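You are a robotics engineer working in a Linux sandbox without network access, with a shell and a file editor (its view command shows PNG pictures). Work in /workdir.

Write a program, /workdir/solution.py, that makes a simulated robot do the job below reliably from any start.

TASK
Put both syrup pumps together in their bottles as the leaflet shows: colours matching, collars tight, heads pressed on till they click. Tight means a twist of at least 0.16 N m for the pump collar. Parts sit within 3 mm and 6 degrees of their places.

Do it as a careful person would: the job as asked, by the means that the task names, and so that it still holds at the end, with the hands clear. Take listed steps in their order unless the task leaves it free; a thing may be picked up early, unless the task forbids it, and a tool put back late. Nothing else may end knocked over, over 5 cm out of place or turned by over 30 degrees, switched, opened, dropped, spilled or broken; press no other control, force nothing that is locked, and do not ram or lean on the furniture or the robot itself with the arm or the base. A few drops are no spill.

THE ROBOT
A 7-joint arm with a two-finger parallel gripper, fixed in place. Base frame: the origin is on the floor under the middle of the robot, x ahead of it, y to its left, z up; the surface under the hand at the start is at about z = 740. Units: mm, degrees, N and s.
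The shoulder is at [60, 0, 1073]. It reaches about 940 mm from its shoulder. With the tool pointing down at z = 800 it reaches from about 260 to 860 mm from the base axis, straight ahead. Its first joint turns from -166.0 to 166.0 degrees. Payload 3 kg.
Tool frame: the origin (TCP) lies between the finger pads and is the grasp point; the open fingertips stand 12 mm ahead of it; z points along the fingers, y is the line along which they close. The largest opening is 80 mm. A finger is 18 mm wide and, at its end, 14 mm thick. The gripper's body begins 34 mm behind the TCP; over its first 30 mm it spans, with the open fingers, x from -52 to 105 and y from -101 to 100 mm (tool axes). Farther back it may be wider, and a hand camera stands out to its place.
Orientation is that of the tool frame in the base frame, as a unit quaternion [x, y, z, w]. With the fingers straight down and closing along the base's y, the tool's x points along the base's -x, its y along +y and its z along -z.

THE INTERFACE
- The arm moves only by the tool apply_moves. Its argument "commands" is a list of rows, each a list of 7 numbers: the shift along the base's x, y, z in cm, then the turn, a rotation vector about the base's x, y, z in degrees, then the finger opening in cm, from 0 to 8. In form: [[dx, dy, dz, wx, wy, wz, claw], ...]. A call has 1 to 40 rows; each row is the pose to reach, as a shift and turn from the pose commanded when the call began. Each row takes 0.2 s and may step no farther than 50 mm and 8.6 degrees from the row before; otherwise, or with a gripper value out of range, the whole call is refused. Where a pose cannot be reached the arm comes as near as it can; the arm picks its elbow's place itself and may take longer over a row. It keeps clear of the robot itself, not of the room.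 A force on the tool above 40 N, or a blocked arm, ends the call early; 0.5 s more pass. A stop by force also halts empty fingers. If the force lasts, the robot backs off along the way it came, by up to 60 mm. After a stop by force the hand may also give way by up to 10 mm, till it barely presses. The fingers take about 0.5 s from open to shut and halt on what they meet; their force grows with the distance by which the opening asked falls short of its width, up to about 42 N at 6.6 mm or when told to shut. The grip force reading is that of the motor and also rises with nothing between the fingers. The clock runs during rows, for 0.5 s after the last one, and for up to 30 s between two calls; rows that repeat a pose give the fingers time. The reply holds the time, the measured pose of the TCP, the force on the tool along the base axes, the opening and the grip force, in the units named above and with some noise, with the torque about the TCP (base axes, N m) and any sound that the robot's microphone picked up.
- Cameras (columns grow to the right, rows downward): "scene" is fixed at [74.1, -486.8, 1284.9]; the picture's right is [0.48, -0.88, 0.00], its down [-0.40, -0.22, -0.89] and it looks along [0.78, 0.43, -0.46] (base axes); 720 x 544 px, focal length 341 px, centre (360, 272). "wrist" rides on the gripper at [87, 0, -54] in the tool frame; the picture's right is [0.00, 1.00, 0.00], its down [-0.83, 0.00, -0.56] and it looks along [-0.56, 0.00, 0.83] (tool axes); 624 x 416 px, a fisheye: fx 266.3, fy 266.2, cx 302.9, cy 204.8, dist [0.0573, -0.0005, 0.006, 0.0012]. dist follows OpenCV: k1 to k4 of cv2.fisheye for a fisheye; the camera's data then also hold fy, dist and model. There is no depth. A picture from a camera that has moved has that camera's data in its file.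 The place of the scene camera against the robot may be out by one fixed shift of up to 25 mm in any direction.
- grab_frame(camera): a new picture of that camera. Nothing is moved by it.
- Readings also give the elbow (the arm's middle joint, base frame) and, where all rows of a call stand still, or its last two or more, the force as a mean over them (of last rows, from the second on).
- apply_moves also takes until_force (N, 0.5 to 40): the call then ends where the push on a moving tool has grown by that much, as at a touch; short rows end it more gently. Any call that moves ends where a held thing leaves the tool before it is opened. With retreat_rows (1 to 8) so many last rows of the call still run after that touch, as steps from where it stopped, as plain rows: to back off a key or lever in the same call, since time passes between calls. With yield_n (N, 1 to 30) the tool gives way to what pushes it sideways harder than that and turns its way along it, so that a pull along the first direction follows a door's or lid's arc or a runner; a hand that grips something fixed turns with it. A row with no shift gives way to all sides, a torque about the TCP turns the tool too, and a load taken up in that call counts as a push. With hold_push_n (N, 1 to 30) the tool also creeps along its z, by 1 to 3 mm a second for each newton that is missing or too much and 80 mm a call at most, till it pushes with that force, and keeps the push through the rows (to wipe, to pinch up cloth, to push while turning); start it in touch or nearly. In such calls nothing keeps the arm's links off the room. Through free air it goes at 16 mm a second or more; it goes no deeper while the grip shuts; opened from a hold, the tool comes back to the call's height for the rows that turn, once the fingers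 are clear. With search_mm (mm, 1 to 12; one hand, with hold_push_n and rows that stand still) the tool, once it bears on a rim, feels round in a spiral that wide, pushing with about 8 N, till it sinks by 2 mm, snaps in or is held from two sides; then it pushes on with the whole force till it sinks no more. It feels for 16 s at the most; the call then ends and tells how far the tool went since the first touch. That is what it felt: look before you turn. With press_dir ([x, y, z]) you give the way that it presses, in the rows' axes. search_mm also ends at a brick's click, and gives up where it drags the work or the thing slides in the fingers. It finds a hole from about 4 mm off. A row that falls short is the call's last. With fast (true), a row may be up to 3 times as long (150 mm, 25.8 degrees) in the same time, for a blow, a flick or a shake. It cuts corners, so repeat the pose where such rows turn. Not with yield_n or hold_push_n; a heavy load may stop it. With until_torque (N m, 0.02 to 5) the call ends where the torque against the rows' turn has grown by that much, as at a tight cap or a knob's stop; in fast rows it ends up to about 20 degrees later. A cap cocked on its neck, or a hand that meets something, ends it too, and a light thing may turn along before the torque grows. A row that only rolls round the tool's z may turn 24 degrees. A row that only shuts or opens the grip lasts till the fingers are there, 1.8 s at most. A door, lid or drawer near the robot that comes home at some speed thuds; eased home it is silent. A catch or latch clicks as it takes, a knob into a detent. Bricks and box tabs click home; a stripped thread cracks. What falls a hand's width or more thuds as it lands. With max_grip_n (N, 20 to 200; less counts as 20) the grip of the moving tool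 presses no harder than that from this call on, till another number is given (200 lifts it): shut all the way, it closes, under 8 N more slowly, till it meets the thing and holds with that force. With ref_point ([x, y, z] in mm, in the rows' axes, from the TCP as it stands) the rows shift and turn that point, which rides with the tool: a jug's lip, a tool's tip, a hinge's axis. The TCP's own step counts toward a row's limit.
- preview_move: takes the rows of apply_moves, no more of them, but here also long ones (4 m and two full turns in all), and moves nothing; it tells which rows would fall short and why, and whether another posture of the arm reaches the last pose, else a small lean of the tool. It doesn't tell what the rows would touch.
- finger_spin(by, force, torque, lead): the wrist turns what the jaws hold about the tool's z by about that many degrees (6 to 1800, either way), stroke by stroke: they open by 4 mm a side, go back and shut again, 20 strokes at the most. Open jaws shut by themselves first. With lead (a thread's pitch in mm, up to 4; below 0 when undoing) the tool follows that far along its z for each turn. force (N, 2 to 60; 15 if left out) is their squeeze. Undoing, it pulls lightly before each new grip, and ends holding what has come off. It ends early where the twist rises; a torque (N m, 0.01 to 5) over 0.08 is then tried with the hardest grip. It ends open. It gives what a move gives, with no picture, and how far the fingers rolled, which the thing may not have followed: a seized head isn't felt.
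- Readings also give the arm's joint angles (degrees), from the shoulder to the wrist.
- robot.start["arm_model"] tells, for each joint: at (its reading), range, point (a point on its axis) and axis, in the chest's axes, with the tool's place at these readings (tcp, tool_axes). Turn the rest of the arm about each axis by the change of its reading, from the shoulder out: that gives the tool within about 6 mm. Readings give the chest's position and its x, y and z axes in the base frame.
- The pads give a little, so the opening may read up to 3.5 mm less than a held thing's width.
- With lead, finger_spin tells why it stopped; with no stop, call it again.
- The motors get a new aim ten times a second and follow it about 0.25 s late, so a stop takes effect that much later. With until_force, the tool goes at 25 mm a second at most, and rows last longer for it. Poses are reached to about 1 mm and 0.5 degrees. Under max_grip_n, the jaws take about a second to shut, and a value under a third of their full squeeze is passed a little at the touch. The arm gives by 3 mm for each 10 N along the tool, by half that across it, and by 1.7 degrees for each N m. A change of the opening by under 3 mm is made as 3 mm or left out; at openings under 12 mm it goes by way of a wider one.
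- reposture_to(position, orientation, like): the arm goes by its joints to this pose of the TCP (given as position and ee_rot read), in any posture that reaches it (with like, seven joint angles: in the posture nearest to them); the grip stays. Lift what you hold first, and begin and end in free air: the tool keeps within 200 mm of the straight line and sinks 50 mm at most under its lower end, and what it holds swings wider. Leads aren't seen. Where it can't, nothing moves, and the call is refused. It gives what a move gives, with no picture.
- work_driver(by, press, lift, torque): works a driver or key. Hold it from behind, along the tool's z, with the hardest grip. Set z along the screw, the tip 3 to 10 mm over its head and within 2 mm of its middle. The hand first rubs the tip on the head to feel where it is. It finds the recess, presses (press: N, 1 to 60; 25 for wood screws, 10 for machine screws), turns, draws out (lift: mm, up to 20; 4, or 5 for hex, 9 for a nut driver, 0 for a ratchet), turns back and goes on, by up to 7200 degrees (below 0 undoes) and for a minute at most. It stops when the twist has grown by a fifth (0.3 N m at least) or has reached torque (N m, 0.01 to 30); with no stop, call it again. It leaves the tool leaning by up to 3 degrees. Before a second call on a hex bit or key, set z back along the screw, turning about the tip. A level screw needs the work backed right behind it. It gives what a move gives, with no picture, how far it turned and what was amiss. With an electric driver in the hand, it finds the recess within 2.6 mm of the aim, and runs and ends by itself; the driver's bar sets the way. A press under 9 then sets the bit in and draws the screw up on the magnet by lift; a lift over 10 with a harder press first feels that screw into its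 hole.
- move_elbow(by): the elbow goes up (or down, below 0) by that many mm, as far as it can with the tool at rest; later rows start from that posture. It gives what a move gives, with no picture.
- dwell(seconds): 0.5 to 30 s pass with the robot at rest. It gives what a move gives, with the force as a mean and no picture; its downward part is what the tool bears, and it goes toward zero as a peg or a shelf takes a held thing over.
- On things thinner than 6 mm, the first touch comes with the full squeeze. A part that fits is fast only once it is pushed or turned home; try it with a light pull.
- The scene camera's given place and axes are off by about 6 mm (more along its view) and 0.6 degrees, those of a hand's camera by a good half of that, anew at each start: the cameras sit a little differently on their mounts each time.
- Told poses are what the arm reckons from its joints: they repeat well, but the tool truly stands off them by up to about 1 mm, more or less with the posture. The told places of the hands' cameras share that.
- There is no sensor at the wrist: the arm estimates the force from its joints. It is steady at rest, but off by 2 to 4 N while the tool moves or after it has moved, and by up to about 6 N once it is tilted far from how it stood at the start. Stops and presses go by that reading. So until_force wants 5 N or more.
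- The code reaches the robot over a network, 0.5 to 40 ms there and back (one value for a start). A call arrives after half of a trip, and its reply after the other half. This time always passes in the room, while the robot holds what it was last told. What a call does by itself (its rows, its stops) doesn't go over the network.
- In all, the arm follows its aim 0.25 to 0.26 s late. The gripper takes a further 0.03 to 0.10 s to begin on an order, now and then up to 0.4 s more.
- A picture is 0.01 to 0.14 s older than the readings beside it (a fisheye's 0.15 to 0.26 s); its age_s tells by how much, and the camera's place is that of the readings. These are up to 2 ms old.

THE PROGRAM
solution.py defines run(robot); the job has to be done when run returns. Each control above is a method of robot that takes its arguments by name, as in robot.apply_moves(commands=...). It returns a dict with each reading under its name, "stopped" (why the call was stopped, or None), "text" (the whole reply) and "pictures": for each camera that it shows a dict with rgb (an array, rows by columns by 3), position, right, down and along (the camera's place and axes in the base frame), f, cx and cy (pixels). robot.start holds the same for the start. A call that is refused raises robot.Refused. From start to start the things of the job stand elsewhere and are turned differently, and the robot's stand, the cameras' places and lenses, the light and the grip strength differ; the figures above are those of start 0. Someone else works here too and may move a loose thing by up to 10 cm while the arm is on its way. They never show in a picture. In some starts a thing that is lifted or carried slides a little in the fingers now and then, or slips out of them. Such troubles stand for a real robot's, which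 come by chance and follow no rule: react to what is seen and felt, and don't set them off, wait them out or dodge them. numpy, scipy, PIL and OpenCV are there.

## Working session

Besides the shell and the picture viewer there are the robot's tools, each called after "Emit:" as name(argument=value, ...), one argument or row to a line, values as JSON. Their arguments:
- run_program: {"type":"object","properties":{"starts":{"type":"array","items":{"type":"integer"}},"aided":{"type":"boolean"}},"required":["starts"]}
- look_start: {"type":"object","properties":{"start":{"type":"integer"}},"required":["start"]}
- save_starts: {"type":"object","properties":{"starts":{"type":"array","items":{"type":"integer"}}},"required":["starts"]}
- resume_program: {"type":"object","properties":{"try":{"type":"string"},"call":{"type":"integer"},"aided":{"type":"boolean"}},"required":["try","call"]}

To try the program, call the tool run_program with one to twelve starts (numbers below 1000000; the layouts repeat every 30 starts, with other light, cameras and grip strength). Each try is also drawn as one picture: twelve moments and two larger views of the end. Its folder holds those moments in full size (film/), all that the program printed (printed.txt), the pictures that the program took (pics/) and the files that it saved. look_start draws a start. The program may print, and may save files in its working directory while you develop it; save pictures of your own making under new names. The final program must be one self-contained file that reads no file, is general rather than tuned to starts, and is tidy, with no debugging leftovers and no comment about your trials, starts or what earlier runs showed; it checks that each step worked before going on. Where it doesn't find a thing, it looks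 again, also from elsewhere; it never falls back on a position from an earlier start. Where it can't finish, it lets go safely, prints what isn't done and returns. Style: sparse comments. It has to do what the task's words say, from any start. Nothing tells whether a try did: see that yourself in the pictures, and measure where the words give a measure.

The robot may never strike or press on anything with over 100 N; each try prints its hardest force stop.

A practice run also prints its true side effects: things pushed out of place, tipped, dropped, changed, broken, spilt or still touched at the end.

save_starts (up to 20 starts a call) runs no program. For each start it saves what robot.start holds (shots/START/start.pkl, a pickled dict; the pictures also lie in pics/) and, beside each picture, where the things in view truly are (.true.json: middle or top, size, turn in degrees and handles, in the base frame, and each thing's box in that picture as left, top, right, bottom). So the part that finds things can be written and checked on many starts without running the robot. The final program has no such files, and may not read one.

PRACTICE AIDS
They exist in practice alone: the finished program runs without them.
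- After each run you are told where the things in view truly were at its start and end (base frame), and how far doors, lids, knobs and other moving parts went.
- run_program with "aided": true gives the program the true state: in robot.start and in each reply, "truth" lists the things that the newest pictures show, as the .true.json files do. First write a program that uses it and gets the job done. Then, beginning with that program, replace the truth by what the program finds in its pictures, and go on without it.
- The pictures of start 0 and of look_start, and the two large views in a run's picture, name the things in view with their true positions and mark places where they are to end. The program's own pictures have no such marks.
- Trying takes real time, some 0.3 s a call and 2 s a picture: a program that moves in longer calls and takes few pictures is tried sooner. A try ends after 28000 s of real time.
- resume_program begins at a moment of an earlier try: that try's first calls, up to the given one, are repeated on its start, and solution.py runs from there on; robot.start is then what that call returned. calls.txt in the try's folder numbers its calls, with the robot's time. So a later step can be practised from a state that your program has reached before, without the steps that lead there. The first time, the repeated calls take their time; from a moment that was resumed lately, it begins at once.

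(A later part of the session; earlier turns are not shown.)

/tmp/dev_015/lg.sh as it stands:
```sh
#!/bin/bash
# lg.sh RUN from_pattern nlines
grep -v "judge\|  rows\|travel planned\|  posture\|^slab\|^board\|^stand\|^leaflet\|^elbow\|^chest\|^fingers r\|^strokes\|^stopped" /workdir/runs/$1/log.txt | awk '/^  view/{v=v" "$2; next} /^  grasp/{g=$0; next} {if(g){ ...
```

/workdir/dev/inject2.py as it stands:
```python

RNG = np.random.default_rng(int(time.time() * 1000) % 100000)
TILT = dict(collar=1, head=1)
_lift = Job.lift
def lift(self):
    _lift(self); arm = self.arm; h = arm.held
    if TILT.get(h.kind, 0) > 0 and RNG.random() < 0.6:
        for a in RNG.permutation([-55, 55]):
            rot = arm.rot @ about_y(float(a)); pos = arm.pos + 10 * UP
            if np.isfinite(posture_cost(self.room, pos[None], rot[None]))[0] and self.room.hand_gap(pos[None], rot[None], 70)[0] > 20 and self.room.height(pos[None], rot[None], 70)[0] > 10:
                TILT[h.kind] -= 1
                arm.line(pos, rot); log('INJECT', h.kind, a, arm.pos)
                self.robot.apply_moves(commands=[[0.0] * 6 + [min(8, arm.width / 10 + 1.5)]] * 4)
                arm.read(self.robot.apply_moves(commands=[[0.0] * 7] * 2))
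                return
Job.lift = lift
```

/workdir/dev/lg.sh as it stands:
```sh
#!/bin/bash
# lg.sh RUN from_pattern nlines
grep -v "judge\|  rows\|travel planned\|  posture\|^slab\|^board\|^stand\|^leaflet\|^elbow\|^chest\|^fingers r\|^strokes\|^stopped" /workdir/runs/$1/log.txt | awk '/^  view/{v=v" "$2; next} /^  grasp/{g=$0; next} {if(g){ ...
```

Emit:
run_program(
  starts=[3,4,5,9,11,12,13,14,15,16,17,18],
  aided=true,
)

```text
start 3: the program ran to its end; ended at 803 s after 342 calls; force stops 0; side effects: none; picture: runs/018_start3/film.png
truly, at the start (base frame, mm): syrup stand middle [654.0, 17.0, 803.0], turned -7.0 degrees; pump barrel middle [515.0, -387.0, 760.0], turned -169.0 degrees; pump spring middle [518.0, -296.0, 764.0], turned -174.0 degrees; red plunger middle [739.0, -344.0, 774.0], turned -134.0 degrees; pump barrel middle [645.0, -249.0, 760.0], turned -135.0 degrees; pump spring middle [596.0, -349.0, 764.0], turned -39.0 degrees; green plunger middle [747.0, -146.0, 774.0], turned 96.0 degrees; pump collar middle [670.0, 280.0, 760.0], turned 90.0 degrees; red pump head middle [555.0, 380.0, 756.0], turned 90.0 degrees; pump collar middle [670.0, 380.0, 760.0], turned 90.0 degrees; green pump head middle [555.0, 280.0, 756.0], turned 90.0 degrees; syrup pump leaflet middle [345.0, 18.0, 873.0], turned 91.0 degrees; pump tray middle [610.0, 330.0, 746.0], turned 90.0 degrees
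truly, at the end (base frame, mm): syrup stand middle [654.0, 17.0, 803.0], turned -7.0 degrees; red plunger middle [592.0, 25.0, 893.0], turned -21.0 degrees; green plunger middle [715.0, 9.0, 893.0], turned 119.0 degrees; pump collar middle [593.0, 25.0, 871.0], turned 100.0 degrees; red pump head middle [594.0, 20.0, 932.0], turned 24.0 degrees; pump collar middle [716.0, 10.0, 871.0], turned 58.0 degrees; green pump head middle [555.0, 280.0, 756.0], turned 90.0 degrees; syrup pump leaflet middle [345.0, 18.0, 873.0], turned 91.0 degrees; drying board middle [645.0, -254.0, 782.0], turned 95.0 degrees; pump tray middle [610.0, 330.0, 746.0], turned 90.0 degrees
truly, parts that move: snack box right back ear turns from 90 (shut) to 0 (open) degrees: 0 at the start, 0 to 0 on the way, 0 at the end; snack box back wall turns from 90 (shut) to 0 (open) degrees: 0 at the start, 0 to 0 on the way, 0 at the end
Stopped because the bottles do not show clearly. Not done: head (red bottle), head (green bottle).
INJECT head -55 [540.2 379.7 842.2]
DROP None [540.2 379.7 842.1] 0.0
TROUBLE the red head slipped out
  MOVE red head [  0.   0. -10.] [513.5 376.9 772. ] 26.0 26.0 [538.3 382.7 781. ]
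  MOVE red head [-3.6  8.8  3. ] [528.5 369.4 761. ] 26.0 26.0 [550.1 369.  761. ]
  SEARCH 913.4 [ -1.7  -7.1 913.4] None
TROUBLE the red head is not on its bottle real 1815

start 4: the program ran to its end; ended at 677 s after 297 calls; force stops 0; side effects: none; picture: runs/018_start4/film.png
truly, at the start (base frame, mm): syrup stand middle [741.0, 105.0, 803.0], turned 166.0 degrees; pump barrel middle [614.0, -172.0, 761.0], turned -6.0 degrees; pump spring middle [553.0, -201.0, 764.0], turned 65.0 degrees; red plunger middle [759.0, -23.0, 747.0], turned 0.0 degrees; pump barrel middle [628.0, -300.0, 761.0], turned -168.0 degrees; pump spring middle [707.0, -144.0, 764.0], turned 10.0 degrees; green plunger middle [846.0, -105.0, 747.0], turned -69.0 degrees; pump collar middle [720.0, 330.0, 760.0], turned 90.0 degrees; red pump head middle [605.0, 430.0, 756.0], turned 90.0 degrees; pump collar middle [720.0, 430.0, 760.0], turned 90.0 degrees; green pump head middle [605.0, 330.0, 756.0], turned 90.0 degrees; syrup pump leaflet middle [389.0, 102.0, 873.0], turned 89.0 degrees; drying board middle [660.0, -200.0, 782.0], turned 90.0 degrees
truly, at the end (base frame, mm): syrup stand middle [740.0, 105.0, 803.0], turned 166.0 degrees; red plunger middle [801.0, 89.0, 893.0], turned 8.0 degrees; pump collar middle [800.0, 90.0, 871.0], turned 65.0 degrees; red pump head middle [805.0, 104.0, 918.0], turned 167.0 degrees; pump collar middle [680.0, 120.0, 871.0], turned 63.0 degrees; green pump head middle [683.0, 134.0, 918.0], turned 166.0 degrees; syrup pump leaflet middle [389.0, 102.0, 873.0], turned 89.0 degrees; pump tray middle [660.0, 380.0, 746.0], turned 90.0 degrees; drying board middle [660.0, -200.0, 782.0], turned 90.0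 degrees
  MOVE green plunger [10.  -0.  -0.8] [ 862.3 -106.   755.9] 11.0 11.0 [ 732.7 -200.7  765.5]
TROUBLE the green head is no longer where it was real 1718

start 5: the program ran to its end; ended at 725 s after 324 calls; force stops 0; side effects: none; picture: runs/018_start5/film.png
truly, at the start (base frame, mm): syrup stand middle [725.0, 152.0, 803.0], turned 154.0 degrees; pump barrel middle [513.0, -159.0, 761.0], turned 20.0 degrees; pump spring middle [718.0, -40.0, 764.0], turned 7.0 degrees; red plunger middle [797.0, -219.0, 774.0], turned 56.0 degrees; pump barrel middle [665.0, -318.0, 754.0], turned 123.0 degrees; pump spring middle [577.0, -244.0, 764.0], turned -67.0 degrees; green plunger middle [820.0, -176.0, 765.0], turned 62.0 degrees; pump collar middle [720.0, 380.0, 760.0], turned 90.0 degrees; red pump head middle [605.0, 480.0, 756.0], turned 90.0 degrees; pump collar middle [720.0, 480.0, 760.0], turned 90.0 degrees; green pump head middle [605.0, 380.0, 756.0], turned 90.0 degrees; syrup pump leaflet middle [393.0, 143.0, 873.0], turned 90.0 degrees
truly, at the end (base frame, mm): syrup stand middle [724.0, 158.0, 803.0], turned 155.0 degrees; red plunger middle [780.0, 132.0, 893.0], turned 106.0 degrees; pump collar middle [668.0, 184.0, 871.0], turned 129.0 degrees; red pump head middle [786.0, 145.0, 918.0], turned 155.0 degrees; pump collar middle [780.0, 132.0, 871.0], turned 62.0 degrees; green pump head middle [674.0, 198.0, 918.0], turned 155.0 degrees; syrup pump leaflet middle [393.0, 143.0, 873.0], turned 90.0 degrees; pump tray middle [660.0, 430.0, 746.0], turned 90.0 degrees; drying board middle [660.0, -150.0, 782.0], turned 90.0 degrees
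INJECT collar 55 [720.  380.1 859.5]
DROP None [720.  380.  859.4] 0.0
TROUBLE the collar slipped out
  MEND
  MOVE collar [  0.  -0. -10.] [698.6 410.9 760.4] 43.0 43.0 [723.6 430.1 769.7]
  MEND
  SEARCH 909.7 [  2.7   4.  909.7] stopped in row 5: it sank and bears again, or is held from two sides; the c real 1836

start 9: the program ran to its end; ended at 311 s after 154 calls; force stops 0; side effects: none; picture: runs/018_start9/film.png
truly, at the start (base frame, mm): syrup stand middle [745.0, 58.0, 803.0], turned -157.0 degrees; pump barrel middle [505.0, -370.0, 754.0], turned -62.0 degrees; pump spring middle [693.0, -333.0, 764.0], turned -34.0 degrees; red plunger middle [801.0, -174.0, 774.0], turned 126.0 degrees; pump barrel middle [605.0, -209.0, 760.0], turned 141.0 degrees; pump spring middle [628.0, -322.0, 764.0], turned -8.0 degrees; green plunger middle [793.0, -215.0, 774.0], turned 166.0 degrees; pump collar middle [720.0, 280.0, 760.0], turned 90.0 degrees; red pump head middle [605.0, 380.0, 756.0], turned 90.0 degrees; pump collar middle [720.0, 380.0, 760.0], turned 90.0 degrees; green pump head middle [605.0, 280.0, 756.0], turned 90.0 degrees; syrup pump leaflet middle [394.0, 67.0, 873.0], turned 92.0 degrees
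truly, at the end (base frame, mm): syrup stand middle [745.0, 58.0, 803.0], turned -157.0 degrees; pump barrel middle [802.0, 81.0, 819.0], turned -167.0 degrees; red plunger middle [891.0, 81.0, 747.0], turned -178.0 degrees; pump barrel middle [687.0, 34.0, 819.0], turned 160.0 degrees; green plunger middle [793.0, -215.0, 774.0], turned 166.0 degrees; pump collar middle [720.0, 280.0, 760.0], turned 90.0 degrees; red pump head middle [605.0, 380.0, 756.0], turned 90.0 degrees; pump collar middle [720.0, 380.0, 760.0], turned 90.0 degrees; green pump head middle [605.0, 280.0, 756.0], turned 90.0 degrees; drying board middle [660.0, -250.0, 782.0], turned 90.0 degrees
Stopped because there is no way to take the plunger. Not done: plunger (red bottle), plunger (green bottle), collar (red bottle), collar (green bottle), head (red bottle), head (green bottle).
DROP stopped in row 6: the held thing left the tool; the commanded pose is now the measured one [ 785.7 -123.7
TROUBLE the spring slipped out
DROP stopped in row 4: the held thing left the tool; the commanded pose is now the measured one [814.6 -68.8 9
TROUBLE the red plunger slipped out real 892

start 11: the program ran to its end; ended at 548 s after 249 calls; force stops 0; side effects: none; picture: runs/018_start11/film.png
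truly, at the start (base frame, mm): syrup stand middle [743.0, 19.0, 803.0], turned 27.0 degrees; pump barrel middle [457.0, -252.0, 752.0], turned 15.0 degrees; pump spring middle [674.0, -220.0, 764.0], turned 24.0 degrees; red plunger middle [772.0, -349.0, 774.0], turned -80.0 degrees; pump barrel middle [636.0, -280.0, 761.0], turned 16.0 degrees; pump spring middle [550.0, -345.0, 764.0], turned 21.0 degrees; green plunger middle [819.0, -279.0, 765.0], turned 18.0 degrees; pump collar middle [720.0, 280.0, 760.0], turned 90.0 degrees; red pump head middle [605.0, 380.0, 756.0], turned 90.0 degrees; pump collar middle [720.0, 380.0, 760.0], turned 90.0 degrees; green pump head middle [605.0, 280.0, 756.0], turned 90.0 degrees; syrup pump leaflet middle [400.0, 40.0, 873.0], turned 90.0 degrees
truly, at the end (base frame, mm): syrup stand middle [743.0, 19.0, 803.0], turned 27.0 degrees; pump barrel middle [799.0, 47.0, 819.0], turned 126.0 degrees; red plunger middle [688.0, -9.0, 893.0], turned -83.0 degrees; green plunger middle [799.0, 47.0, 893.0], turned 75.0 degrees; pump collar middle [635.0, 324.0, 760.0], turned 89.0 degrees; red pump head middle [605.0, 380.0, 756.0], turned 90.0 degrees; pump collar middle [688.0, -10.0, 870.0], turned 56.0 degrees; green pump head middle [605.0, 280.0, 756.0], turned 90.0 degrees; syrup pump leaflet middle [400.0, 40.0, 873.0], turned 90.0 degrees; drying board middle [660.0, -250.0, 782.0], turned 90.0 degrees; pump tray middle [660.0, 330.0, 746.0], turned 90.0 degrees
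Stopped because the bottles do not show clearly. Not done: collar (green bottle), head (red bottle), head (green bottle).
  MOVE barrel [-3.9  9.2  0.9] [ 445.9 -224.2  756.4] 23.6 23.6 [579.  133.  756.7]
TROUBLE the collar is no longer where it was real 1364

start 12: the program ran to its end; ended at 805 s after 339 calls; force stops 0; side effects: none; picture: runs/018_start12/film.png
truly, at the start (base frame, mm): syrup stand middle [581.0, 107.0, 803.0], turned 25.0 degrees; pump barrel middle [673.0, 423.0, 764.0], turned 43.0 degrees; pump spring middle [679.0, 370.0, 764.0], turned -20.0 degrees; red plunger middle [474.0, 250.0, 765.0], turned -161.0 degrees; pump barrel middle [591.0, 362.0, 761.0], turned 7.0 degrees; green plunger middle [421.0, 422.0, 765.0], turned 149.0 degrees; pump collar middle [580.0, -130.0, 760.0], turned -90.0 degrees; red pump head middle [695.0, -230.0, 756.0], turned -90.0 degrees; pump collar middle [580.0, -230.0, 760.0], turned -90.0 degrees; green pump head middle [695.0, -130.0, 756.0], turned -90.0 degrees; pump tray middle [640.0, -180.0, 746.0], turned -90.0 degrees
truly, at the end (base frame, mm): syrup stand middle [581.0, 107.0, 803.0], turned 25.0 degrees; pump collar middle [525.0, 81.0, 871.0], turned -63.0 degrees; red pump head middle [531.0, 68.0, 918.0], turned 25.0 degrees; pump collar middle [637.0, 133.0, 871.0], turned -153.0 degrees; green pump head middle [644.0, 119.0, 918.0], turned 25.0 degrees; syrup pump leaflet middle [911.0, 110.0, 873.0], turned -89.0 degrees; drying board middle [640.0, 400.0, 782.0], turned -90.0 degrees; pump tray middle [640.0, -180.0, 746.0], turned -90.0 degrees
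  MOVE barrel [ 6.8 -7.3  0.3] [658.5 438.4 765. ] 7.0 7.0 [586.  395.  765.3]
INJECT collar -55 [ 580.5 -228.8  858.9]
DROP None [ 580.5 -228.7  858.9] 0.0
TROUBLE the collar slipped out
  MOVE collar [  0.  -0. -10.] [ 573.8 -253.7  760.4] 43.0 43.0 [ 566.7 -239.1  768.7]
  MEND
  SEARCH 915.3 [ -4.   -0.7 915.3] None
  SEARCH 909.5 [ -1.2   4.2 909.5] stopped in row 5: it sank and bears again, or is held from two sides; the c real 1873

start 13: the program ran to its end; ended at 674 s after 280 calls; force stops 0; side effects: none; picture: runs/018_start13/film.png
truly, at the start (base frame, mm): syrup stand middle [610.0, 18.0, 803.0], turned 22.0 degrees; pump barrel middle [567.0, -363.0, 761.0], turned -14.0 degrees; pump spring middle [483.0, -290.0, 764.0], turned 180.0 degrees; red plunger middle [686.0, -174.0, 774.0], turned -82.0 degrees; pump barrel middle [464.0, -372.0, 761.0], turned 68.0 degrees; pump spring middle [651.0, -277.0, 764.0], turned 116.0 degrees; green plunger middle [733.0, -313.0, 774.0], turned -20.0 degrees; pump collar middle [670.0, 280.0, 760.0], turned 90.0 degrees; red pump head middle [555.0, 380.0, 756.0], turned 90.0 degrees; pump collar middle [670.0, 380.0, 760.0], turned 90.0 degrees; green pump head middle [555.0, 280.0, 756.0], turned 90.0 degrees; syrup pump leaflet middle [342.0, 22.0, 873.0], turned 88.0 degrees
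truly, at the end (base frame, mm): syrup stand middle [610.0, 18.0, 803.0], turned 22.0 degrees; red plunger middle [553.0, -6.0, 893.0], turned -31.0 degrees; pump collar middle [553.0, -5.0, 871.0], turned 114.0 degrees; red pump head middle [558.0, -20.0, 918.0], turned 22.0 degrees; pump collar middle [668.0, 41.0, 871.0], turned 85.0 degrees; green pump head middle [673.0, 27.0, 917.0], turned 22.0 degrees; syrup pump leaflet middle [342.0, 22.0, 873.0], turned 88.0 degrees; pump tray middle [610.0, 330.0, 746.0], turned 90.0 degrees; drying board middle [618.0, -286.0, 782.0], turned 89.0 degrees
TROUBLE the collar is no longer where it was real 1726

start 14: the program ran to its end; ended at 712 s after 315 calls; force stops 0; side effects: none; picture: runs/018_start14/film.png
truly, at the start (base frame, mm): syrup stand middle [666.0, 99.0, 803.0], turned 148.0 degrees; pump barrel middle [629.0, -199.0, 760.0], turned -68.0 degrees; pump spring middle [706.0, -297.0, 764.0], turned 89.0 degrees; red plunger middle [751.0, -339.0, 774.0], turned -56.0 degrees; pump barrel middle [484.0, -368.0, 752.0], turned 29.0 degrees; pump spring middle [513.0, -168.0, 764.0], turned -7.0 degrees; green plunger middle [753.0, -87.0, 774.0], turned 125.0 degrees; pump collar middle [720.0, 330.0, 760.0], turned 90.0 degrees; red pump head middle [605.0, 430.0, 756.0], turned 90.0 degrees; pump collar middle [720.0, 430.0, 760.0], turned 90.0 degrees; green pump head middle [605.0, 330.0, 756.0], turned 90.0 degrees; syrup pump leaflet middle [400.0, 90.0, 873.0], turned 90.0 degrees; pump tray middle [660.0, 380.0, 746.0], turned 90.0 degrees
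truly, at the end (base frame, mm): syrup stand middle [667.0, 99.0, 803.0], turned 148.0 degrees; red plunger middle [719.0, 66.0, 893.0], turned -43.0 degrees; pump collar middle [614.0, 132.0, 870.0], turned 37.0 degrees; red pump head middle [726.0, 79.0, 918.0], turned 150.0 degrees; pump collar middle [719.0, 66.0, 871.0], turned 91.0 degrees; green pump head middle [621.0, 144.0, 918.0], turned 147.0 degrees; syrup pump leaflet middle [400.0, 90.0, 873.0], turned 90.0 degrees; pump tray middle [660.0, 380.0, 746.0], turned 90.0 degrees; drying board middle [660.0, -200.0, 782.0], turned 90.0 degrees
  MOVE barrel [-9.1 -4.1  0.9] [ 645.  -191.5  765.4] 7.0 7.0 [ 707.8 -201.6  765.7]
TROUBLE the collar is no longer where it was
  MEND real 1725

start 15: the program ran to its end; ended at 844 s after 369 calls; force stops 0; side effects: none; picture: runs/018_start15/film.png
truly, at the start (base frame, mm): syrup stand middle [650.0, -56.0, 803.0], turned 5.0 degrees; pump barrel middle [476.0, -267.0, 761.0], turned 153.0 degrees; pump spring middle [668.0, -195.0, 764.0], turned 104.0 degrees; red plunger middle [868.0, -204.0, 765.0], turned 161.0 degrees; pump barrel middle [576.0, -469.0, 754.0], turned 121.0 degrees; green plunger middle [797.0, -222.0, 747.0], turned -98.0 degrees; pump collar middle [670.0, 230.0, 760.0], turned 90.0 degrees; red pump head middle [555.0, 330.0, 756.0], turned 90.0 degrees; pump collar middle [670.0, 330.0, 760.0], turned 90.0 degrees; green pump head middle [555.0, 230.0, 756.0], turned 90.0 degrees; pump tray middle [610.0, 280.0, 746.0], turned 90.0 degrees; syrup pump leaflet middle [338.0, -13.0, 873.0], turned 92.0 degrees
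truly, at the end (base frame, mm): syrup stand middle [650.0, -56.0, 803.0], turned 4.0 degrees; red plunger middle [589.0, -61.0, 893.0], turned -134.0 degrees; pump collar middle [589.0, -60.0, 871.0], turned 37.0 degrees; red pump head middle [590.0, -76.0, 918.0], turned 4.0 degrees; pump collar middle [712.0, -51.0, 871.0], turned -114.0 degrees; green pump head middle [714.0, -65.0, 918.0], turned 6.0 degrees; drying board middle [610.0, -300.0, 782.0], turned 90.0 degrees; syrup pump leaflet middle [338.0, -13.0, 873.0], turned 92.0 degrees
truly, parts that move: snack box back wall turns from 90 (shut) to 0 (open) degrees: 0 at the start, 0 to 0 on the way, 0 at the end; snack box left back ear turns from 90 (shut) to 0 (open) degrees: 0 at the start, 0 to 0 on the way, 0 at the end
INJECT collar -55 [670.3 328.8 859.4]
DROP None [670.3 328.9 859.4] 0.0
TROUBLE the collar slipped out
  MOVE collar [  0.  -0. -10.] [657.5 297.3 760.4] 43.0 43.0 [679.3 299.1 769.5]
  MEND
INJECT head 55 [540.4 330.1 842.3]
DROP None [540.6 329.6 842.1] 0.0
TROUBLE the red head slipped out
  MOVE red head [-1.5 -0.2 -9.9] [493.8 328.7 773.3] 26.0 26.0 [533.9 334.4 784.4]
  MOVE red head [-9.7  2.5 -0.8] [531.2 323.3 763.6] 26.0 26.0 [545.1 316.3 765.8] real 1881

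start 16: the program ran to its end; ended at 647 s after 286 calls; force stops 0; side effects: none; picture: runs/018_start16/film.png
truly, at the start (base frame, mm): syrup stand middle [752.0, 148.0, 803.0], turned 147.0 degrees; pump barrel middle [622.0, -168.0, 761.0], turned 11.0 degrees; pump spring middle [560.0, -138.0, 764.0], turned 120.0 degrees; red plunger middle [785.0, -73.0, 774.0], turned -68.0 degrees; pump barrel middle [722.0, -155.0, 761.0], turned -112.0 degrees; pump spring middle [561.0, -236.0, 764.0], turned 123.0 degrees; green plunger middle [852.0, -30.0, 747.0], turned -81.0 degrees; pump collar middle [720.0, 380.0, 760.0], turned 90.0 degrees; red pump head middle [605.0, 480.0, 756.0], turned 90.0 degrees; pump collar middle [720.0, 480.0, 760.0], turned 90.0 degrees; green pump head middle [605.0, 380.0, 756.0], turned 90.0 degrees; syrup pump leaflet middle [384.0, 138.0, 873.0], turned 90.0 degrees
truly, at the end (base frame, mm): syrup stand middle [749.0, 149.0, 803.0], turned 146.0 degrees; red plunger middle [801.0, 114.0, 893.0], turned -42.0 degrees; green plunger middle [698.0, 184.0, 893.0], turned -68.0 degrees; pump collar middle [800.0, 115.0, 871.0], turned 106.0 degrees; red pump head middle [809.0, 126.0, 918.0], turned 145.0 degrees; pump collar middle [697.0, 183.0, 871.0], turned 47.0 degrees; green pump head middle [706.0, 196.0, 918.0], turned 146.0 degrees; syrup pump leaflet middle [384.0, 138.0, 873.0], turned 90.0 degrees; pump tray middle [660.0, 430.0, 746.0], turned 90.0 degrees; drying board middle [667.0, -147.0, 782.0], turned 91.0 degrees
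  MOVE green plunger [ 9.9  1.1 -0.9] [832.9 -33.2 756.5] 16.4 16.4 [730.5 -57.2 766.8]
  MEND real 1568

start 17: the program ran to its end; ended at 735 s after 335 calls; force stops 0; side effects: none; picture: runs/018_start17/film.png
truly, at the start (base frame, mm): syrup stand middle [613.0, -355.0, 803.0], turned 114.0 degrees; pump barrel middle [301.0, -589.0, 761.0], turned 62.0 degrees; pump spring middle [228.0, -520.0, 764.0], turned -163.0 degrees; red plunger middle [438.0, -595.0, 774.0], turned -129.0 degrees; pump barrel middle [257.0, -394.0, 754.0], turned -152.0 degrees; pump spring middle [375.0, -432.0, 764.0], turned 30.0 degrees; green plunger middle [557.0, -497.0, 774.0], turned 135.0 degrees; pump collar middle [778.0, -169.0, 760.0], turned 45.0 degrees; red pump head middle [767.0, -17.0, 756.0], turned 45.0 degrees; pump collar middle [849.0, -99.0, 760.0], turned 45.0 degrees; green pump head middle [696.0, -88.0, 756.0], turned 45.0 degrees; syrup pump leaflet middle [370.0, -115.0, 873.0], turned 46.0 degrees; drying board middle [365.0, -506.0, 782.0], turned 46.0 degrees
truly, at the end (base frame, mm): syrup stand middle [613.0, -355.0, 803.0], turned 114.0 degrees; red plunger middle [638.0, -413.0, 893.0], turned -135.0 degrees; pump collar middle [588.0, -298.0, 871.0], turned -21.0 degrees; red pump head middle [651.0, -406.0, 918.0], turned 114.0 degrees; pump collar middle [638.0, -412.0, 871.0], turned 40.0 degrees; green pump head middle [602.0, -293.0, 918.0], turned 113.0 degrees; syrup pump leaflet middle [371.0, -115.0, 873.0], turned 46.0 degrees; pump tray middle [771.0, -92.0, 746.0], turned 45.0 degrees; drying board middle [365.0, -506.0, 782.0], turned 46.0 degrees
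INJECT collar 55 [ 777.3 -169.   858.9]
DROP None [ 777.3 -169.1  858.9] 0.0
TROUBLE the collar slipped out
  MEND
  MEND
INJECT head 55 [685.4 -77.7 842.3]
DROP None [685.4 -77.6 841.9] 0.0
TROUBLE the green head slipped out real 1801

start 18: the program ran to its end; ended at 446 s after 216 calls; force stops 0; side effects: none; picture: runs/018_start18/film.png
truly, at the start (base frame, mm): syrup stand middle [555.0, -458.0, 803.0], turned -22.0 degrees; pump barrel middle [202.0, -636.0, 761.0], turned 61.0 degrees; pump spring middle [200.0, -571.0, 764.0], turned -126.0 degrees; red plunger middle [567.0, -666.0, 765.0], turned -132.0 degrees; pump barrel middle [263.0, -536.0, 760.0], turned -92.0 degrees; pump spring middle [299.0, -566.0, 764.0], turned 70.0 degrees; green plunger middle [533.0, -695.0, 765.0], turned -135.0 degrees; pump collar middle [743.0, -275.0, 760.0], turned 45.0 degrees; red pump head middle [732.0, -123.0, 756.0], turned 45.0 degrees; pump collar middle [813.0, -205.0, 760.0], turned 45.0 degrees; green pump head middle [661.0, -194.0, 756.0], turned 45.0 degrees; syrup pump leaflet middle [342.0, -208.0, 873.0], turned 44.0 degrees; pump tray middle [735.0, -198.0, 746.0], turned 45.0 degrees
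truly, at the end (base frame, mm): syrup stand middle [555.0, -458.0, 803.0], turned -22.0 degrees; pump barrel middle [497.0, -436.0, 819.0], turned 114.0 degrees; pump spring middle [189.0, -551.0, 764.0], turned -122.0 degrees; red plunger middle [567.0, -666.0, 765.0], turned -132.0 degrees; pump barrel middle [453.0, -604.0, 761.0], turned -126.0 degrees; pump spring middle [287.0, -539.0, 764.0], turned 74.0 degrees; green plunger middle [533.0, -695.0, 765.0], turned -135.0 degrees; pump collar middle [743.0, -275.0, 760.0], turned 45.0 degrees; red pump head middle [732.0, -123.0, 756.0], turned 45.0 degrees; pump collar middle [813.0, -205.0, 760.0], turned 45.0 degrees; green pump head middle [661.0, -194.0, 756.0], turned 45.0 degrees; drying board middle [314.0, -578.0, 782.0], turned 49.0 degrees; syrup pump leaflet middle [338.0, -201.0, 873.0], turned 42.0 degrees
Stopped because the barrel will not sit right. Not done: barrel (green bottle), spring (red bottle), spring (green bottle), plunger (red bottle), plunger (green bottle), collar (red bottle), collar (green bottle), head (red bottle), head (green bottle).
  MOVE barrel [-10.    0.4   0.9] [ 231.1 -535.1  764.3] 23.6 53.4 [ 418.9 -569.9  766.6]
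TROUBLE the fingers met something beside the barrel
TROUBLE the fingers met something beside the barrel
TROUBLE the fingers met something beside the barrel
TROUBLE the fingers met something beside the barrel
TROUBLE the fingers met something beside the barrel
TROUBLE the fingers met something beside the barrel
TROUBLE the fingers met something beside the barrel
TROUBLE the fingers met something beside the barrel
TROUBLE the fingers met something beside the barrel real 1153
```

```bash
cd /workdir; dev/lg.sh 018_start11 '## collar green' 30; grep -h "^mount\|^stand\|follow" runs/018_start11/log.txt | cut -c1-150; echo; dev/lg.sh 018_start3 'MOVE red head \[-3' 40
```

```text
## collar green 454.0 call 199
 grasp collar cost 1.6 lean 0.0 h 35.0 open 61.0 [720.8 279.6 779.] [0. 0. -10.] [-7.1 -7.1 0.]
 before grasp [0.2 -0.2 -0.] [-0. 0. 0.] 0.00 1.00 err [85.9 -44.5 0.5] tilt 0 yaw 89.0 <v 54>
TROUBLE the collar is no longer where it was
## collar green 458.1 call 201
mount [-7.8 -12.5 -53.6 -0.1 3.1 2.8] (np.float32(0.17808658), np.float64(0.4631619339983762)) <v 55 56 57 58 59 60 61 62 63 64>
mount [-7.8 -12.5 -53.6 -0.1 3.1 2.8] (np.float32(0.19217826), np.float64(0.4672556174379744)) <v 65 66 67 68 69 70 71 72 73 74>
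stand 0.8 [719.9  15.1] 28.0
mount [ -7.8 -12.5 -53.6  -0.1   3.1   2.8] (np.float32(0.77590454), np.float64(0.9819277108427162))
  follow [ 0.1 -0.1  0. ] [-0.1  0.4  0. ] 0.77
  follow [ 0.5 -0.2  0. ] [0.3 0.3 0. ] 0.72
  follow [ 0.3 -0.3  0. ] [0.1 0.1 0. ] 0.75
  follow [ 0.5 -0.4  0. ] [0.3 0.  0. ] 0.74
  follow [ 0.7 -0.2  0. ] [ 0.6 -0.1  0. ] 0.66
  follow [0.3 0.1 0. ] [0.4 0.  0. ] 0.68
  follow [ 0.1 -0.2  0. ] [-0.   0.1  0. ] 0.69
stand 0.7 [719.9  20.1] 28.0
mount [ -7.8 -12.5 -53.6  -0.1   3.1   2.8] (np.float32(0.17808658), np.float64(0.4631619339983762))
stand 0.7 [719.9  20.1] 28.0
mount [ -7.8 -12.5 -53.6  -0.1   3.1   2.8] (np.float32(0.19217826), np.float64(0.4672556174379744))

 MOVE red head [-3.6 8.8 3.] [528.5 369.4 761.] 26.0 26.0 [550.1 369. 761.]
 before grasp [-0.3 0.5 -0.] [-0.1 -0.1 -0.5] 0.75 0.94 err [-1.1 -1. 1.7] tilt 73 yaw -114.0 <v 66>
 held [-3.6 -0. 3.7] [-4.3 0. -9.] 23.7
found red head [543. 370.5 756.] [0. 0. 10.] 1.77 err [-0.1 0.1 0.] tilt 0 yaw -60.0 <v 67 68>
 grasp red head cost 1.4 lean 0.0 h 18.0 open 52.0 [543. 370.5 762.] [0. 0. -10.] [8.7 5. 0.]
 before grasp [-0.5 0.1 -0.1] [0. 0. 0.2] 0.87 1.00 err [-0.5 0.1 -0.1] tilt 0 yaw -60.0 <v 69>
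 held [0.1 0. 18.6] [0. -0. -10.] 32.2
 in hand [-0.8 -0.1 0.7] [-0. 0.3 -0.6] 0.63 err [-0.3 -0.8 -1.] tilt 0 yaw -7.0 nominal err [0. 0. -0.3] tilt 0 yaw -7.0 <v 70>
 SLID? [-3.4 -0.2 2.3] [-0.5 2.1 -0.4] 0.74 err [-0.6 -3.7 -3.2] tilt 0 yaw -7.0
 stack [0.2 0.8 0.] 0.78 0.41
 lowered to 915.1 [0.2 -0.1 -0.3] 32.2
 SEARCH 913.4 [-1.7 -7.1 913.4] None
 pressed 907.0 [-4.7 0.6 33.2] True
 follow [-0.4 0.4 0.] [-0.4 0.2 0.] 0.74 <v 71 72 73>
 inspect red head [-0.1 2. 28.1] [-1.4 -0.5 -3.8] 0.27 err [-3.9 -7.9 14.5] tilt 36 yaw -7.0
TROUBLE the red head is not on its bottle
## head red 681.9 call 284
mount [28.2 18.1 -13.2 -2.3 1.8 -5.3] (np.float32(0.17534961), np.float64(0.40508877905905083)) <v 74 75 76 77 78 79 80 81 82 83 84 85 86 87>
mount [28.2 18.1 -13.2 -2.3 1.8 -5.3] (np.float32(0.18440664), np.float64(0.40552911021596383)) <v 88 89 90 91 92 93 94 95 96 97>
```

```bash
cd /workdir; cat dev/d_view.py; cat dev/off.py dev/sh.py
```

```text
# ---------------------------------------------------------------- pictures

def disc(size):
    return cv2.getStructuringElement(cv2.MORPH_ELLIPSE, (size, size))


def ramp(x, low, high):
    return np.clip((x - low) / (high - low), 0, 1)


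def cue_of(thing):
    """The map in which a thing stands out."""
    return thing.colour or {"spring": "wire"}.get(thing.kind, "pale")


class View:
    """A picture of the hand camera. All views share the mount's error and the white balance."""

    def __init__(self, picture, pos, rot, width, mount, gains):
        self.lens, self.rgb, self.mount, self.gains = picture, picture["rgb"], mount, gains
        self.axes = np.array([picture["right"], picture["down"], picture["along"]]).T
        self.pos, self.rot, self.width, self.maps = pos, rot, width, {}

    @property
    def eye(self):
        return self.pos + self.rot @ (CAMERA + self.mount[:3])

    def bend(self, angle):
        k, t = self.lens["dist"], angle * angle
        return angle * (1 + t * (k[0] + t * (k[1] + t * (k[2] + t * k[3]))))

    def project(self, points):
        x, y, z = np.moveaxis((points - self.eye) @ (self.axes @ turn(self.mount[3:])), -1, 0)
        r = np.hypot(x, y) + 1e-9
        scale = self.bend(np.minimum(np.arctan2(r, z), 1.6)) / r
        return np.stack([self.lens["f"] * scale * x + self.lens["cx"],
                         self.lens["fy"] * scale * y + self.lens["cy"]], -1)

    def rays(self):
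        """The sight line of every second pixel."""
        v, u = np.mgrid[0.5:self.rgb.shape[0]:2, 0.5:self.rgb.shape[1]:2]
        x, y = (u - self.lens["cx"]) / self.lens["f"], (v - self.lens["cy"]) / self.lens["fy"]
        r, table = np.hypot(x, y) + 1e-9, np.linspace(0, 1.5, 60)
        angle = np.interp(r, self.bend(table), table)
        rays = np.stack([np.sin(angle) * x / r, np.sin(angle) * y / r, np.cos(angle)], -1)
        return rays @ (self.axes @ turn(self.mount[3:])).T

    def clear(self, things=(), sheet=None):
        """The pixels that show neither the hand, nor one of the things, nor the sheet with that outline."""
        rays, eye = self.rays(), self.eye
        free = rays @ self.axes[:, 2] > 0.52
        centres, halves = hand_boxes(self.width, camera=False)
        start, inverse = (eye - self.pos) @ self.rot, (1 / (rays @ self.rot + 1e-9)).astype(np.float32)
        for low, high in zip(centres - halves - start, centres + halves - start):
            a, b = inverse * low.astype(np.float32), inverse * high.astype(np.float32)
            free &= np.maximum(np.minimum(a, b).max(-1), 0) >= np.maximum(a, b).min(-1)
        for thing in things:
            sight = thing.middle - eye
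            near = rays @ sight > np.sqrt(max(sight @ sight - 85 ** 2, 0))
            free[near] &= ~thing.blocks(eye, eye + 100 * rays[near], 1.5 + norm(sight) / 150, 99)
        free = np.kron(free, np.ones((2, 2), np.uint8))
        if sheet is not None:
            cv2.fillPoly(free, [self.project(sheet).astype(np.int32)], 0)
        return cv2.erode(free, disc(5), borderValue=0) > 0

    def map(self, name):
        if name not in self.maps:
            self.maps[name] = self.make_map(name).astype(np.float32)
        return self.maps[name]

    def make_map(self, name):
        if name == "open":
            return self.clear()
        if name == "light":
            return np.log(self.rgb.mean(2) + 25)
        rgb = cv2.GaussianBlur(self.rgb.astype(np.float32), (0, 0), 0.7)
        if name == "lab":
            return cv2.cvtColor(rgb / 255, cv2.COLOR_RGB2Lab)
        r, g, b = np.moveaxis(rgb * self.gains, -1, 0)
        if name == "wire":
            light = cv2.GaussianBlur(self.map("light"), (0, 0), 0.7)
            fine = cv2.morphologyEx(light, cv2.MORPH_CLOSE, disc(9)) - cv2.morphologyEx(light, cv2.MORPH_OPEN, disc(9))
            fine = cv2.morphologyEx(cv2.morphologyEx(fine, cv2.MORPH_CLOSE, disc(3)), cv2.MORPH_OPEN, disc(7))
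            tint = cv2.GaussianBlur(np.ptp([r, g, b], axis=0) / (r + g + b + 20), (0, 0), 1)
            return 0.6 * ramp(fine, 0.04, 0.15) + 0.6 * ramp(-tint, -0.17, -0.05)
        if name == "pale":
            return np.log(np.minimum(np.minimum(r, g), b) + 20) / 0.3
        red = ramp((r - g) / (r + g + 14), 0.22, 0.42)
        return {"red": red,
                "green": ramp((g - np.maximum(r, b)) / (g + np.maximum(r, b) + 14), 0.08, 0.24),
                "blue": ramp((b - r) / (b + r + 14), 0.12, 0.28),
                "wood": ramp((r - b) / (r + b + 14), 0.05, 0.18) * (1 - red)}[name]

    def masked(self, name, things=(), sheet=None):
        """A map with blanks where the hand or the things are."""
        return np.where(self.clear(things, sheet), self.map(name), np.nan).astype(np.float32)


def pick(image, pixels):
    u, v = np.moveaxis(np.rint(pixels).astype(int), -1, 0)
    return image[np.clip(v, 0, image.shape[0] - 1), np.clip(u, 0, image.shape[1] - 1)]


def leaflet_edges(slab, spare=0, foot=0):
    """Points round the leaflet's face above its foot, and the outward direction at each."""
    up = np.array([foot - spare, foot - spare, 258 + spare, 258 + spare, foot - spare])
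    corners = slab.at(93 - 0.585 * up, (210 + spare) * np.array([-1, 1, 1, -1, -1]), 745 + up)
    points = np.vstack([np.linspace(a, b, 17)[:-1] for a, b in zip(corners, corners[1:])])
    return points, np.repeat(unit(np.roll(np.diff(corners, axis=0), 1, 0)), 16, 0)


class Match:
    """The edges in a picture that lie nearest to a thing's contour."""

    def __init__(self, view, thing, others, reach):
        eye = view.eye
        step = max(1.5, norm(thing.middle - eye) / 110)
        local, normals, shown, outline = (a[0] for a in thing.shape.contour(((eye - thing.pos) @ thing.rot)[None], step))
        wiry, by_colour = thing.kind == "spring", reach > 4 and thing.colour
        points, keep = local @ thing.rot.T + thing.pos, outline if wiry or by_colour else shown
        self.full = keep.sum()
        keep = keep & (pick(view.map("open"), view.project(points)) > 0)
        for other in others:
            if norm(np.cross(unit(thing.middle - eye), other.middle - eye)) < 150:
                keep &= ~other.blocks(eye, points + 3 * unit(eye - points), 0.8)
        self.view, self.local, self.outline, points = view, local[keep], outline[keep], points[keep]
        self.count = len(points)
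        if not self.count:
            return
        pixels = view.project(points)
        across = view.project(points + normals[keep] @ thing.rot.T) - pixels
        self.normals, window = unit(across), max(1.6, reach * np.median(norm(across)))
        s = np.arange(-int(2 * window) - 8, int(2 * window) + 9) / 2
        u, v = np.moveaxis(pixels[:, None] + s[:, None] * self.normals[:, None], -1, 0).astype(np.float32)
        profile = cv2.remap(view.map(thing.colour if by_colour else "lab"), u, v, cv2.INTER_CUBIC)
        if wiry:
            # coils have edges all over, so the outline is where the background begins
            ground = profile[:, s > window + 1]
            profile = ramp(norm((profile - ground.mean(1, keepdims=True)) * [0.6, 1, 1]), 2, 12)
            profile = np.maximum.accumulate(profile[:, ::-1], 1)[:, ::-1]
            slope = -40 * ndimage.gaussian_filter1d(profile, 2, 1, order=1)
        elif by_colour:
            slope = -88 * ndimage.gaussian_filter1d(profile, 4, 1, order=1)
        else:
            slope = 2 * norm(ndimage.gaussian_filter1d(profile, 0.9, 1, order=1))
        peak = (slope[:, 1:-1] >= slope[:, :-2]) & (slope[:, 1:-1] > slope[:, 2:]) & (np.abs(s[1:-1]) <= window)
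        worth = peak * np.sqrt(np.maximum(slope[:, 1:-1], 0)) * np.exp(-0.7 * (s[1:-1] / window) ** 2)
        k, rows = worth.argmax(1) + 1, np.arange(len(points))
        before, top, after = (slope[rows, k + d] for d in (-1, 0, 1))
        self.offset = s[k] + np.clip(0.25 * (before - after) / np.minimum(before - 2 * top + after, -1e-6), -0.25, 0.25)
        self.weight = ramp(top, 1.0, 5.0) * (worth.max(1) > 0)
        self.targets = pixels + self.offset[:, None] * self.normals
        self.scatter = max(0.5, window / 4, 0.9 * wiry)

    def miss(self, thing):
        pixels = self.view.project(self.local @ thing.rot.T + thing.pos)
        return ((pixels - self.targets) * self.normals).sum(1)


def fit(views, model, spread, others=(), reaches=(6, 4, 2.5, 1.5, 1)):
    """Fits model(x), a list of things, to the pictures; x is expected within its spread of zero."""
    spread, x = np.array(spread, float), np.zeros(len(spread))
    for reach in reaches:
        things = model(x)
        matches = [(i, Match(view, thing, [t for t in (*things, *others) if t is not thing], reach))
                   for i, thing in enumerate(things) for view in views]
        matches = [(i, m) for i, m in matches if m.count]
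        if not matches:
            break

        def miss(x):
            moved = model(x)
            return np.concatenate([m.miss(moved[i]) for i, m in matches])

        now = miss(x)
        weight, outline, scatter = (np.concatenate([getattr(m, name) * np.ones(m.count) for _, m in matches])
                                    for name in ("weight", "outline", "scatter"))
        # the last unknown is how far a bright outline bleeds
        jac = np.column_stack([(miss(x + 0.01 * step) - now) / 0.01 for step in np.diag(spread)] + [0.6 * outline])
        start, change = np.append(x / np.maximum(spread, 1e-9), 0), np.zeros(len(x) + 1)
        for _ in range(6):
            w = weight / (1 + ((now + jac @ change) / scatter) ** 2) / (5 * scatter ** 2)
            change = -np.linalg.solve(jac.T * w @ jac + np.eye(len(change)), jac.T * w @ now + start)
        x = x + spread * change[:-1]
    return model(x)


def adjust(thing, views, shifts, turns, others=(), axes=np.eye(3), pivot=None, **options):
    """The thing's pose, free by about so many mm along the axes and degrees about them."""
    pivot = thing.middle if pivot is None else pivot
    return fit(views, lambda x: [thing.carried(axes @ x[:3], turn(axes @ x[3:]), pivot)], [*shifts, *turns],
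               others, **options)[0]


def likeliest(guesses, views, shifts, turns, others=(), **options):
    """The support and the pose of the guess that adjusts best; the first clear one is taken."""
    best = (-1, None)
    for guess in guesses:
        thing = adjust(guess, views, shifts, turns, others, **options)
        best = max(best, (support([thing], views, others)[0], thing), key=lambda f: f[0])
        if best[0] > 0.8:
            break
    return best


def support(things, views, others=()):
    """The share of the things' contours that the pictures bear out, and the share that could show."""
    matches = [Match(view, thing, [t for t in (*things, *others) if t is not thing], 2.5)
               for thing in things for view in views]
    good = sum((m.weight * (np.abs(m.offset) < 2 * m.scatter - 0.3)).sum() for m in matches if m.count)
    count = sum(m.count for m in matches)
    return good / (count + 5), count / (sum(m.full for m in matches) + 1e-9)


# offline helpers
import pickle,time,sys,json
np.set_printoptions(precision=1, suppress=True, linewidth=200)
def log(*a): print(*a)
def load(run):
    d=pickle.load(open(run+'/data.pkl','rb')); mount=np.zeros(6); gains=np.ones(3)
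    V={n:View(v['pic'],v['pos'],v['rot'],v['width'],mount,gains) for n,v in d['views'].items()}
    return d,V,mount,gains
def overlay(view,things,extra=None,mask=None,crop=None,size=380,name=''):
    im=view.rgb[:,:,::-1].copy()
    if mask is not None: im[~mask]=im[~mask]*0.5+np.array([100,0,60])
    U=[]
    for t in things:
        l,n,sh,ou=(a[0] for a in t.shape.contour(((view.eye-t.pos)@t.rot)[None],2.5))
        U.append(view.project(l[sh]@t.rot.T+t.pos))
    if extra is not None: U.append(view.project(extra))
    M=np.array([[-1.,0,623],[0,-1,415]]); wh=(624,416)
    if crop is not None:
        c=view.project(crop[0]); h=crop[1]*266/norm(crop[0]-view.eye); sc=size/2/h
        M=np.array([[-sc,0,size/2+sc*c[0]],[0,-sc,size/2+sc*c[1]]]); wh=(size,size)
    im=cv2.warpAffine(im,M,wh,flags=cv2.INTER_CUBIC)
    for q in (np.vstack(U)@M[:,:2].T+M[:,2] if U else []):
        if abs(q).max()<2000: cv2.circle(im,(int(q[0]*16),int(q[1]*16)),12,(255,0,255),-1,cv2.LINE_AA,4)
    cv2.putText(im,name,(3,15),0,.5,(0,255,255)); return im
def sheet(ims,nc,f='/workdir/v.jpg'):
    ims=list(ims)
    while len(ims)%nc: ims.append(ims[0]*0)
    cv2.imwrite(f,np.vstack([np.hstack(ims[i:i+nc]) for i in range(0,len(ims),nc)]),[1,90])
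def room_of(d,V,mount,gains,k=0,loose=True):
    r=d['rooms'][k]; mount[:]=r['mount']; gains[:]=r['gains']; room=Room(d['start'])
    room.set_stand(bottles_at(*r['stand'])); room.set_board(Slab(*r['board'])); room.tray=Slab(*r['tray']); room.leaflet=Slab(*r['leaflet'])
    if loose: room.loose=[Thing(*t) for t in r['loose']]
    return room
def truths(d,i,kind): return [t for t in d['views'][i]['truth'] if kind in t['name']]
# montage of numbered views: run ids scale ncols
import pickle,sys,cv2,numpy as np
d=pickle.load(open('runs/'+sys.argv[1]+'/data.pkl','rb')); ids=[int(x) for x in sys.argv[2].split(',')]
sc=float(sys.argv[3]) if len(sys.argv)>3 else 1; nc=int(sys.argv[4]) if len(sys.argv)>4 else 2
ims=[]
for i in ids:
    im=cv2.resize(d['views'][i]['pic']['rgb'][::-1,::-1,::-1].copy(),None,fx=sc,fy=sc,interpolation=cv2.INTER_CUBIC if sc>1 else cv2.INTER_AREA); cv2.putText(im,str(i),(3,15),0,.5,(0,255,255)); ims.append(im)
while len(ims)%nc: ims.append(ims[0]*0)
cv2.imwrite('v.jpg',np.vstack([np.hstack(ims[i:i+nc]) for i in range(0,len(ims),nc)]),[1,90])
```

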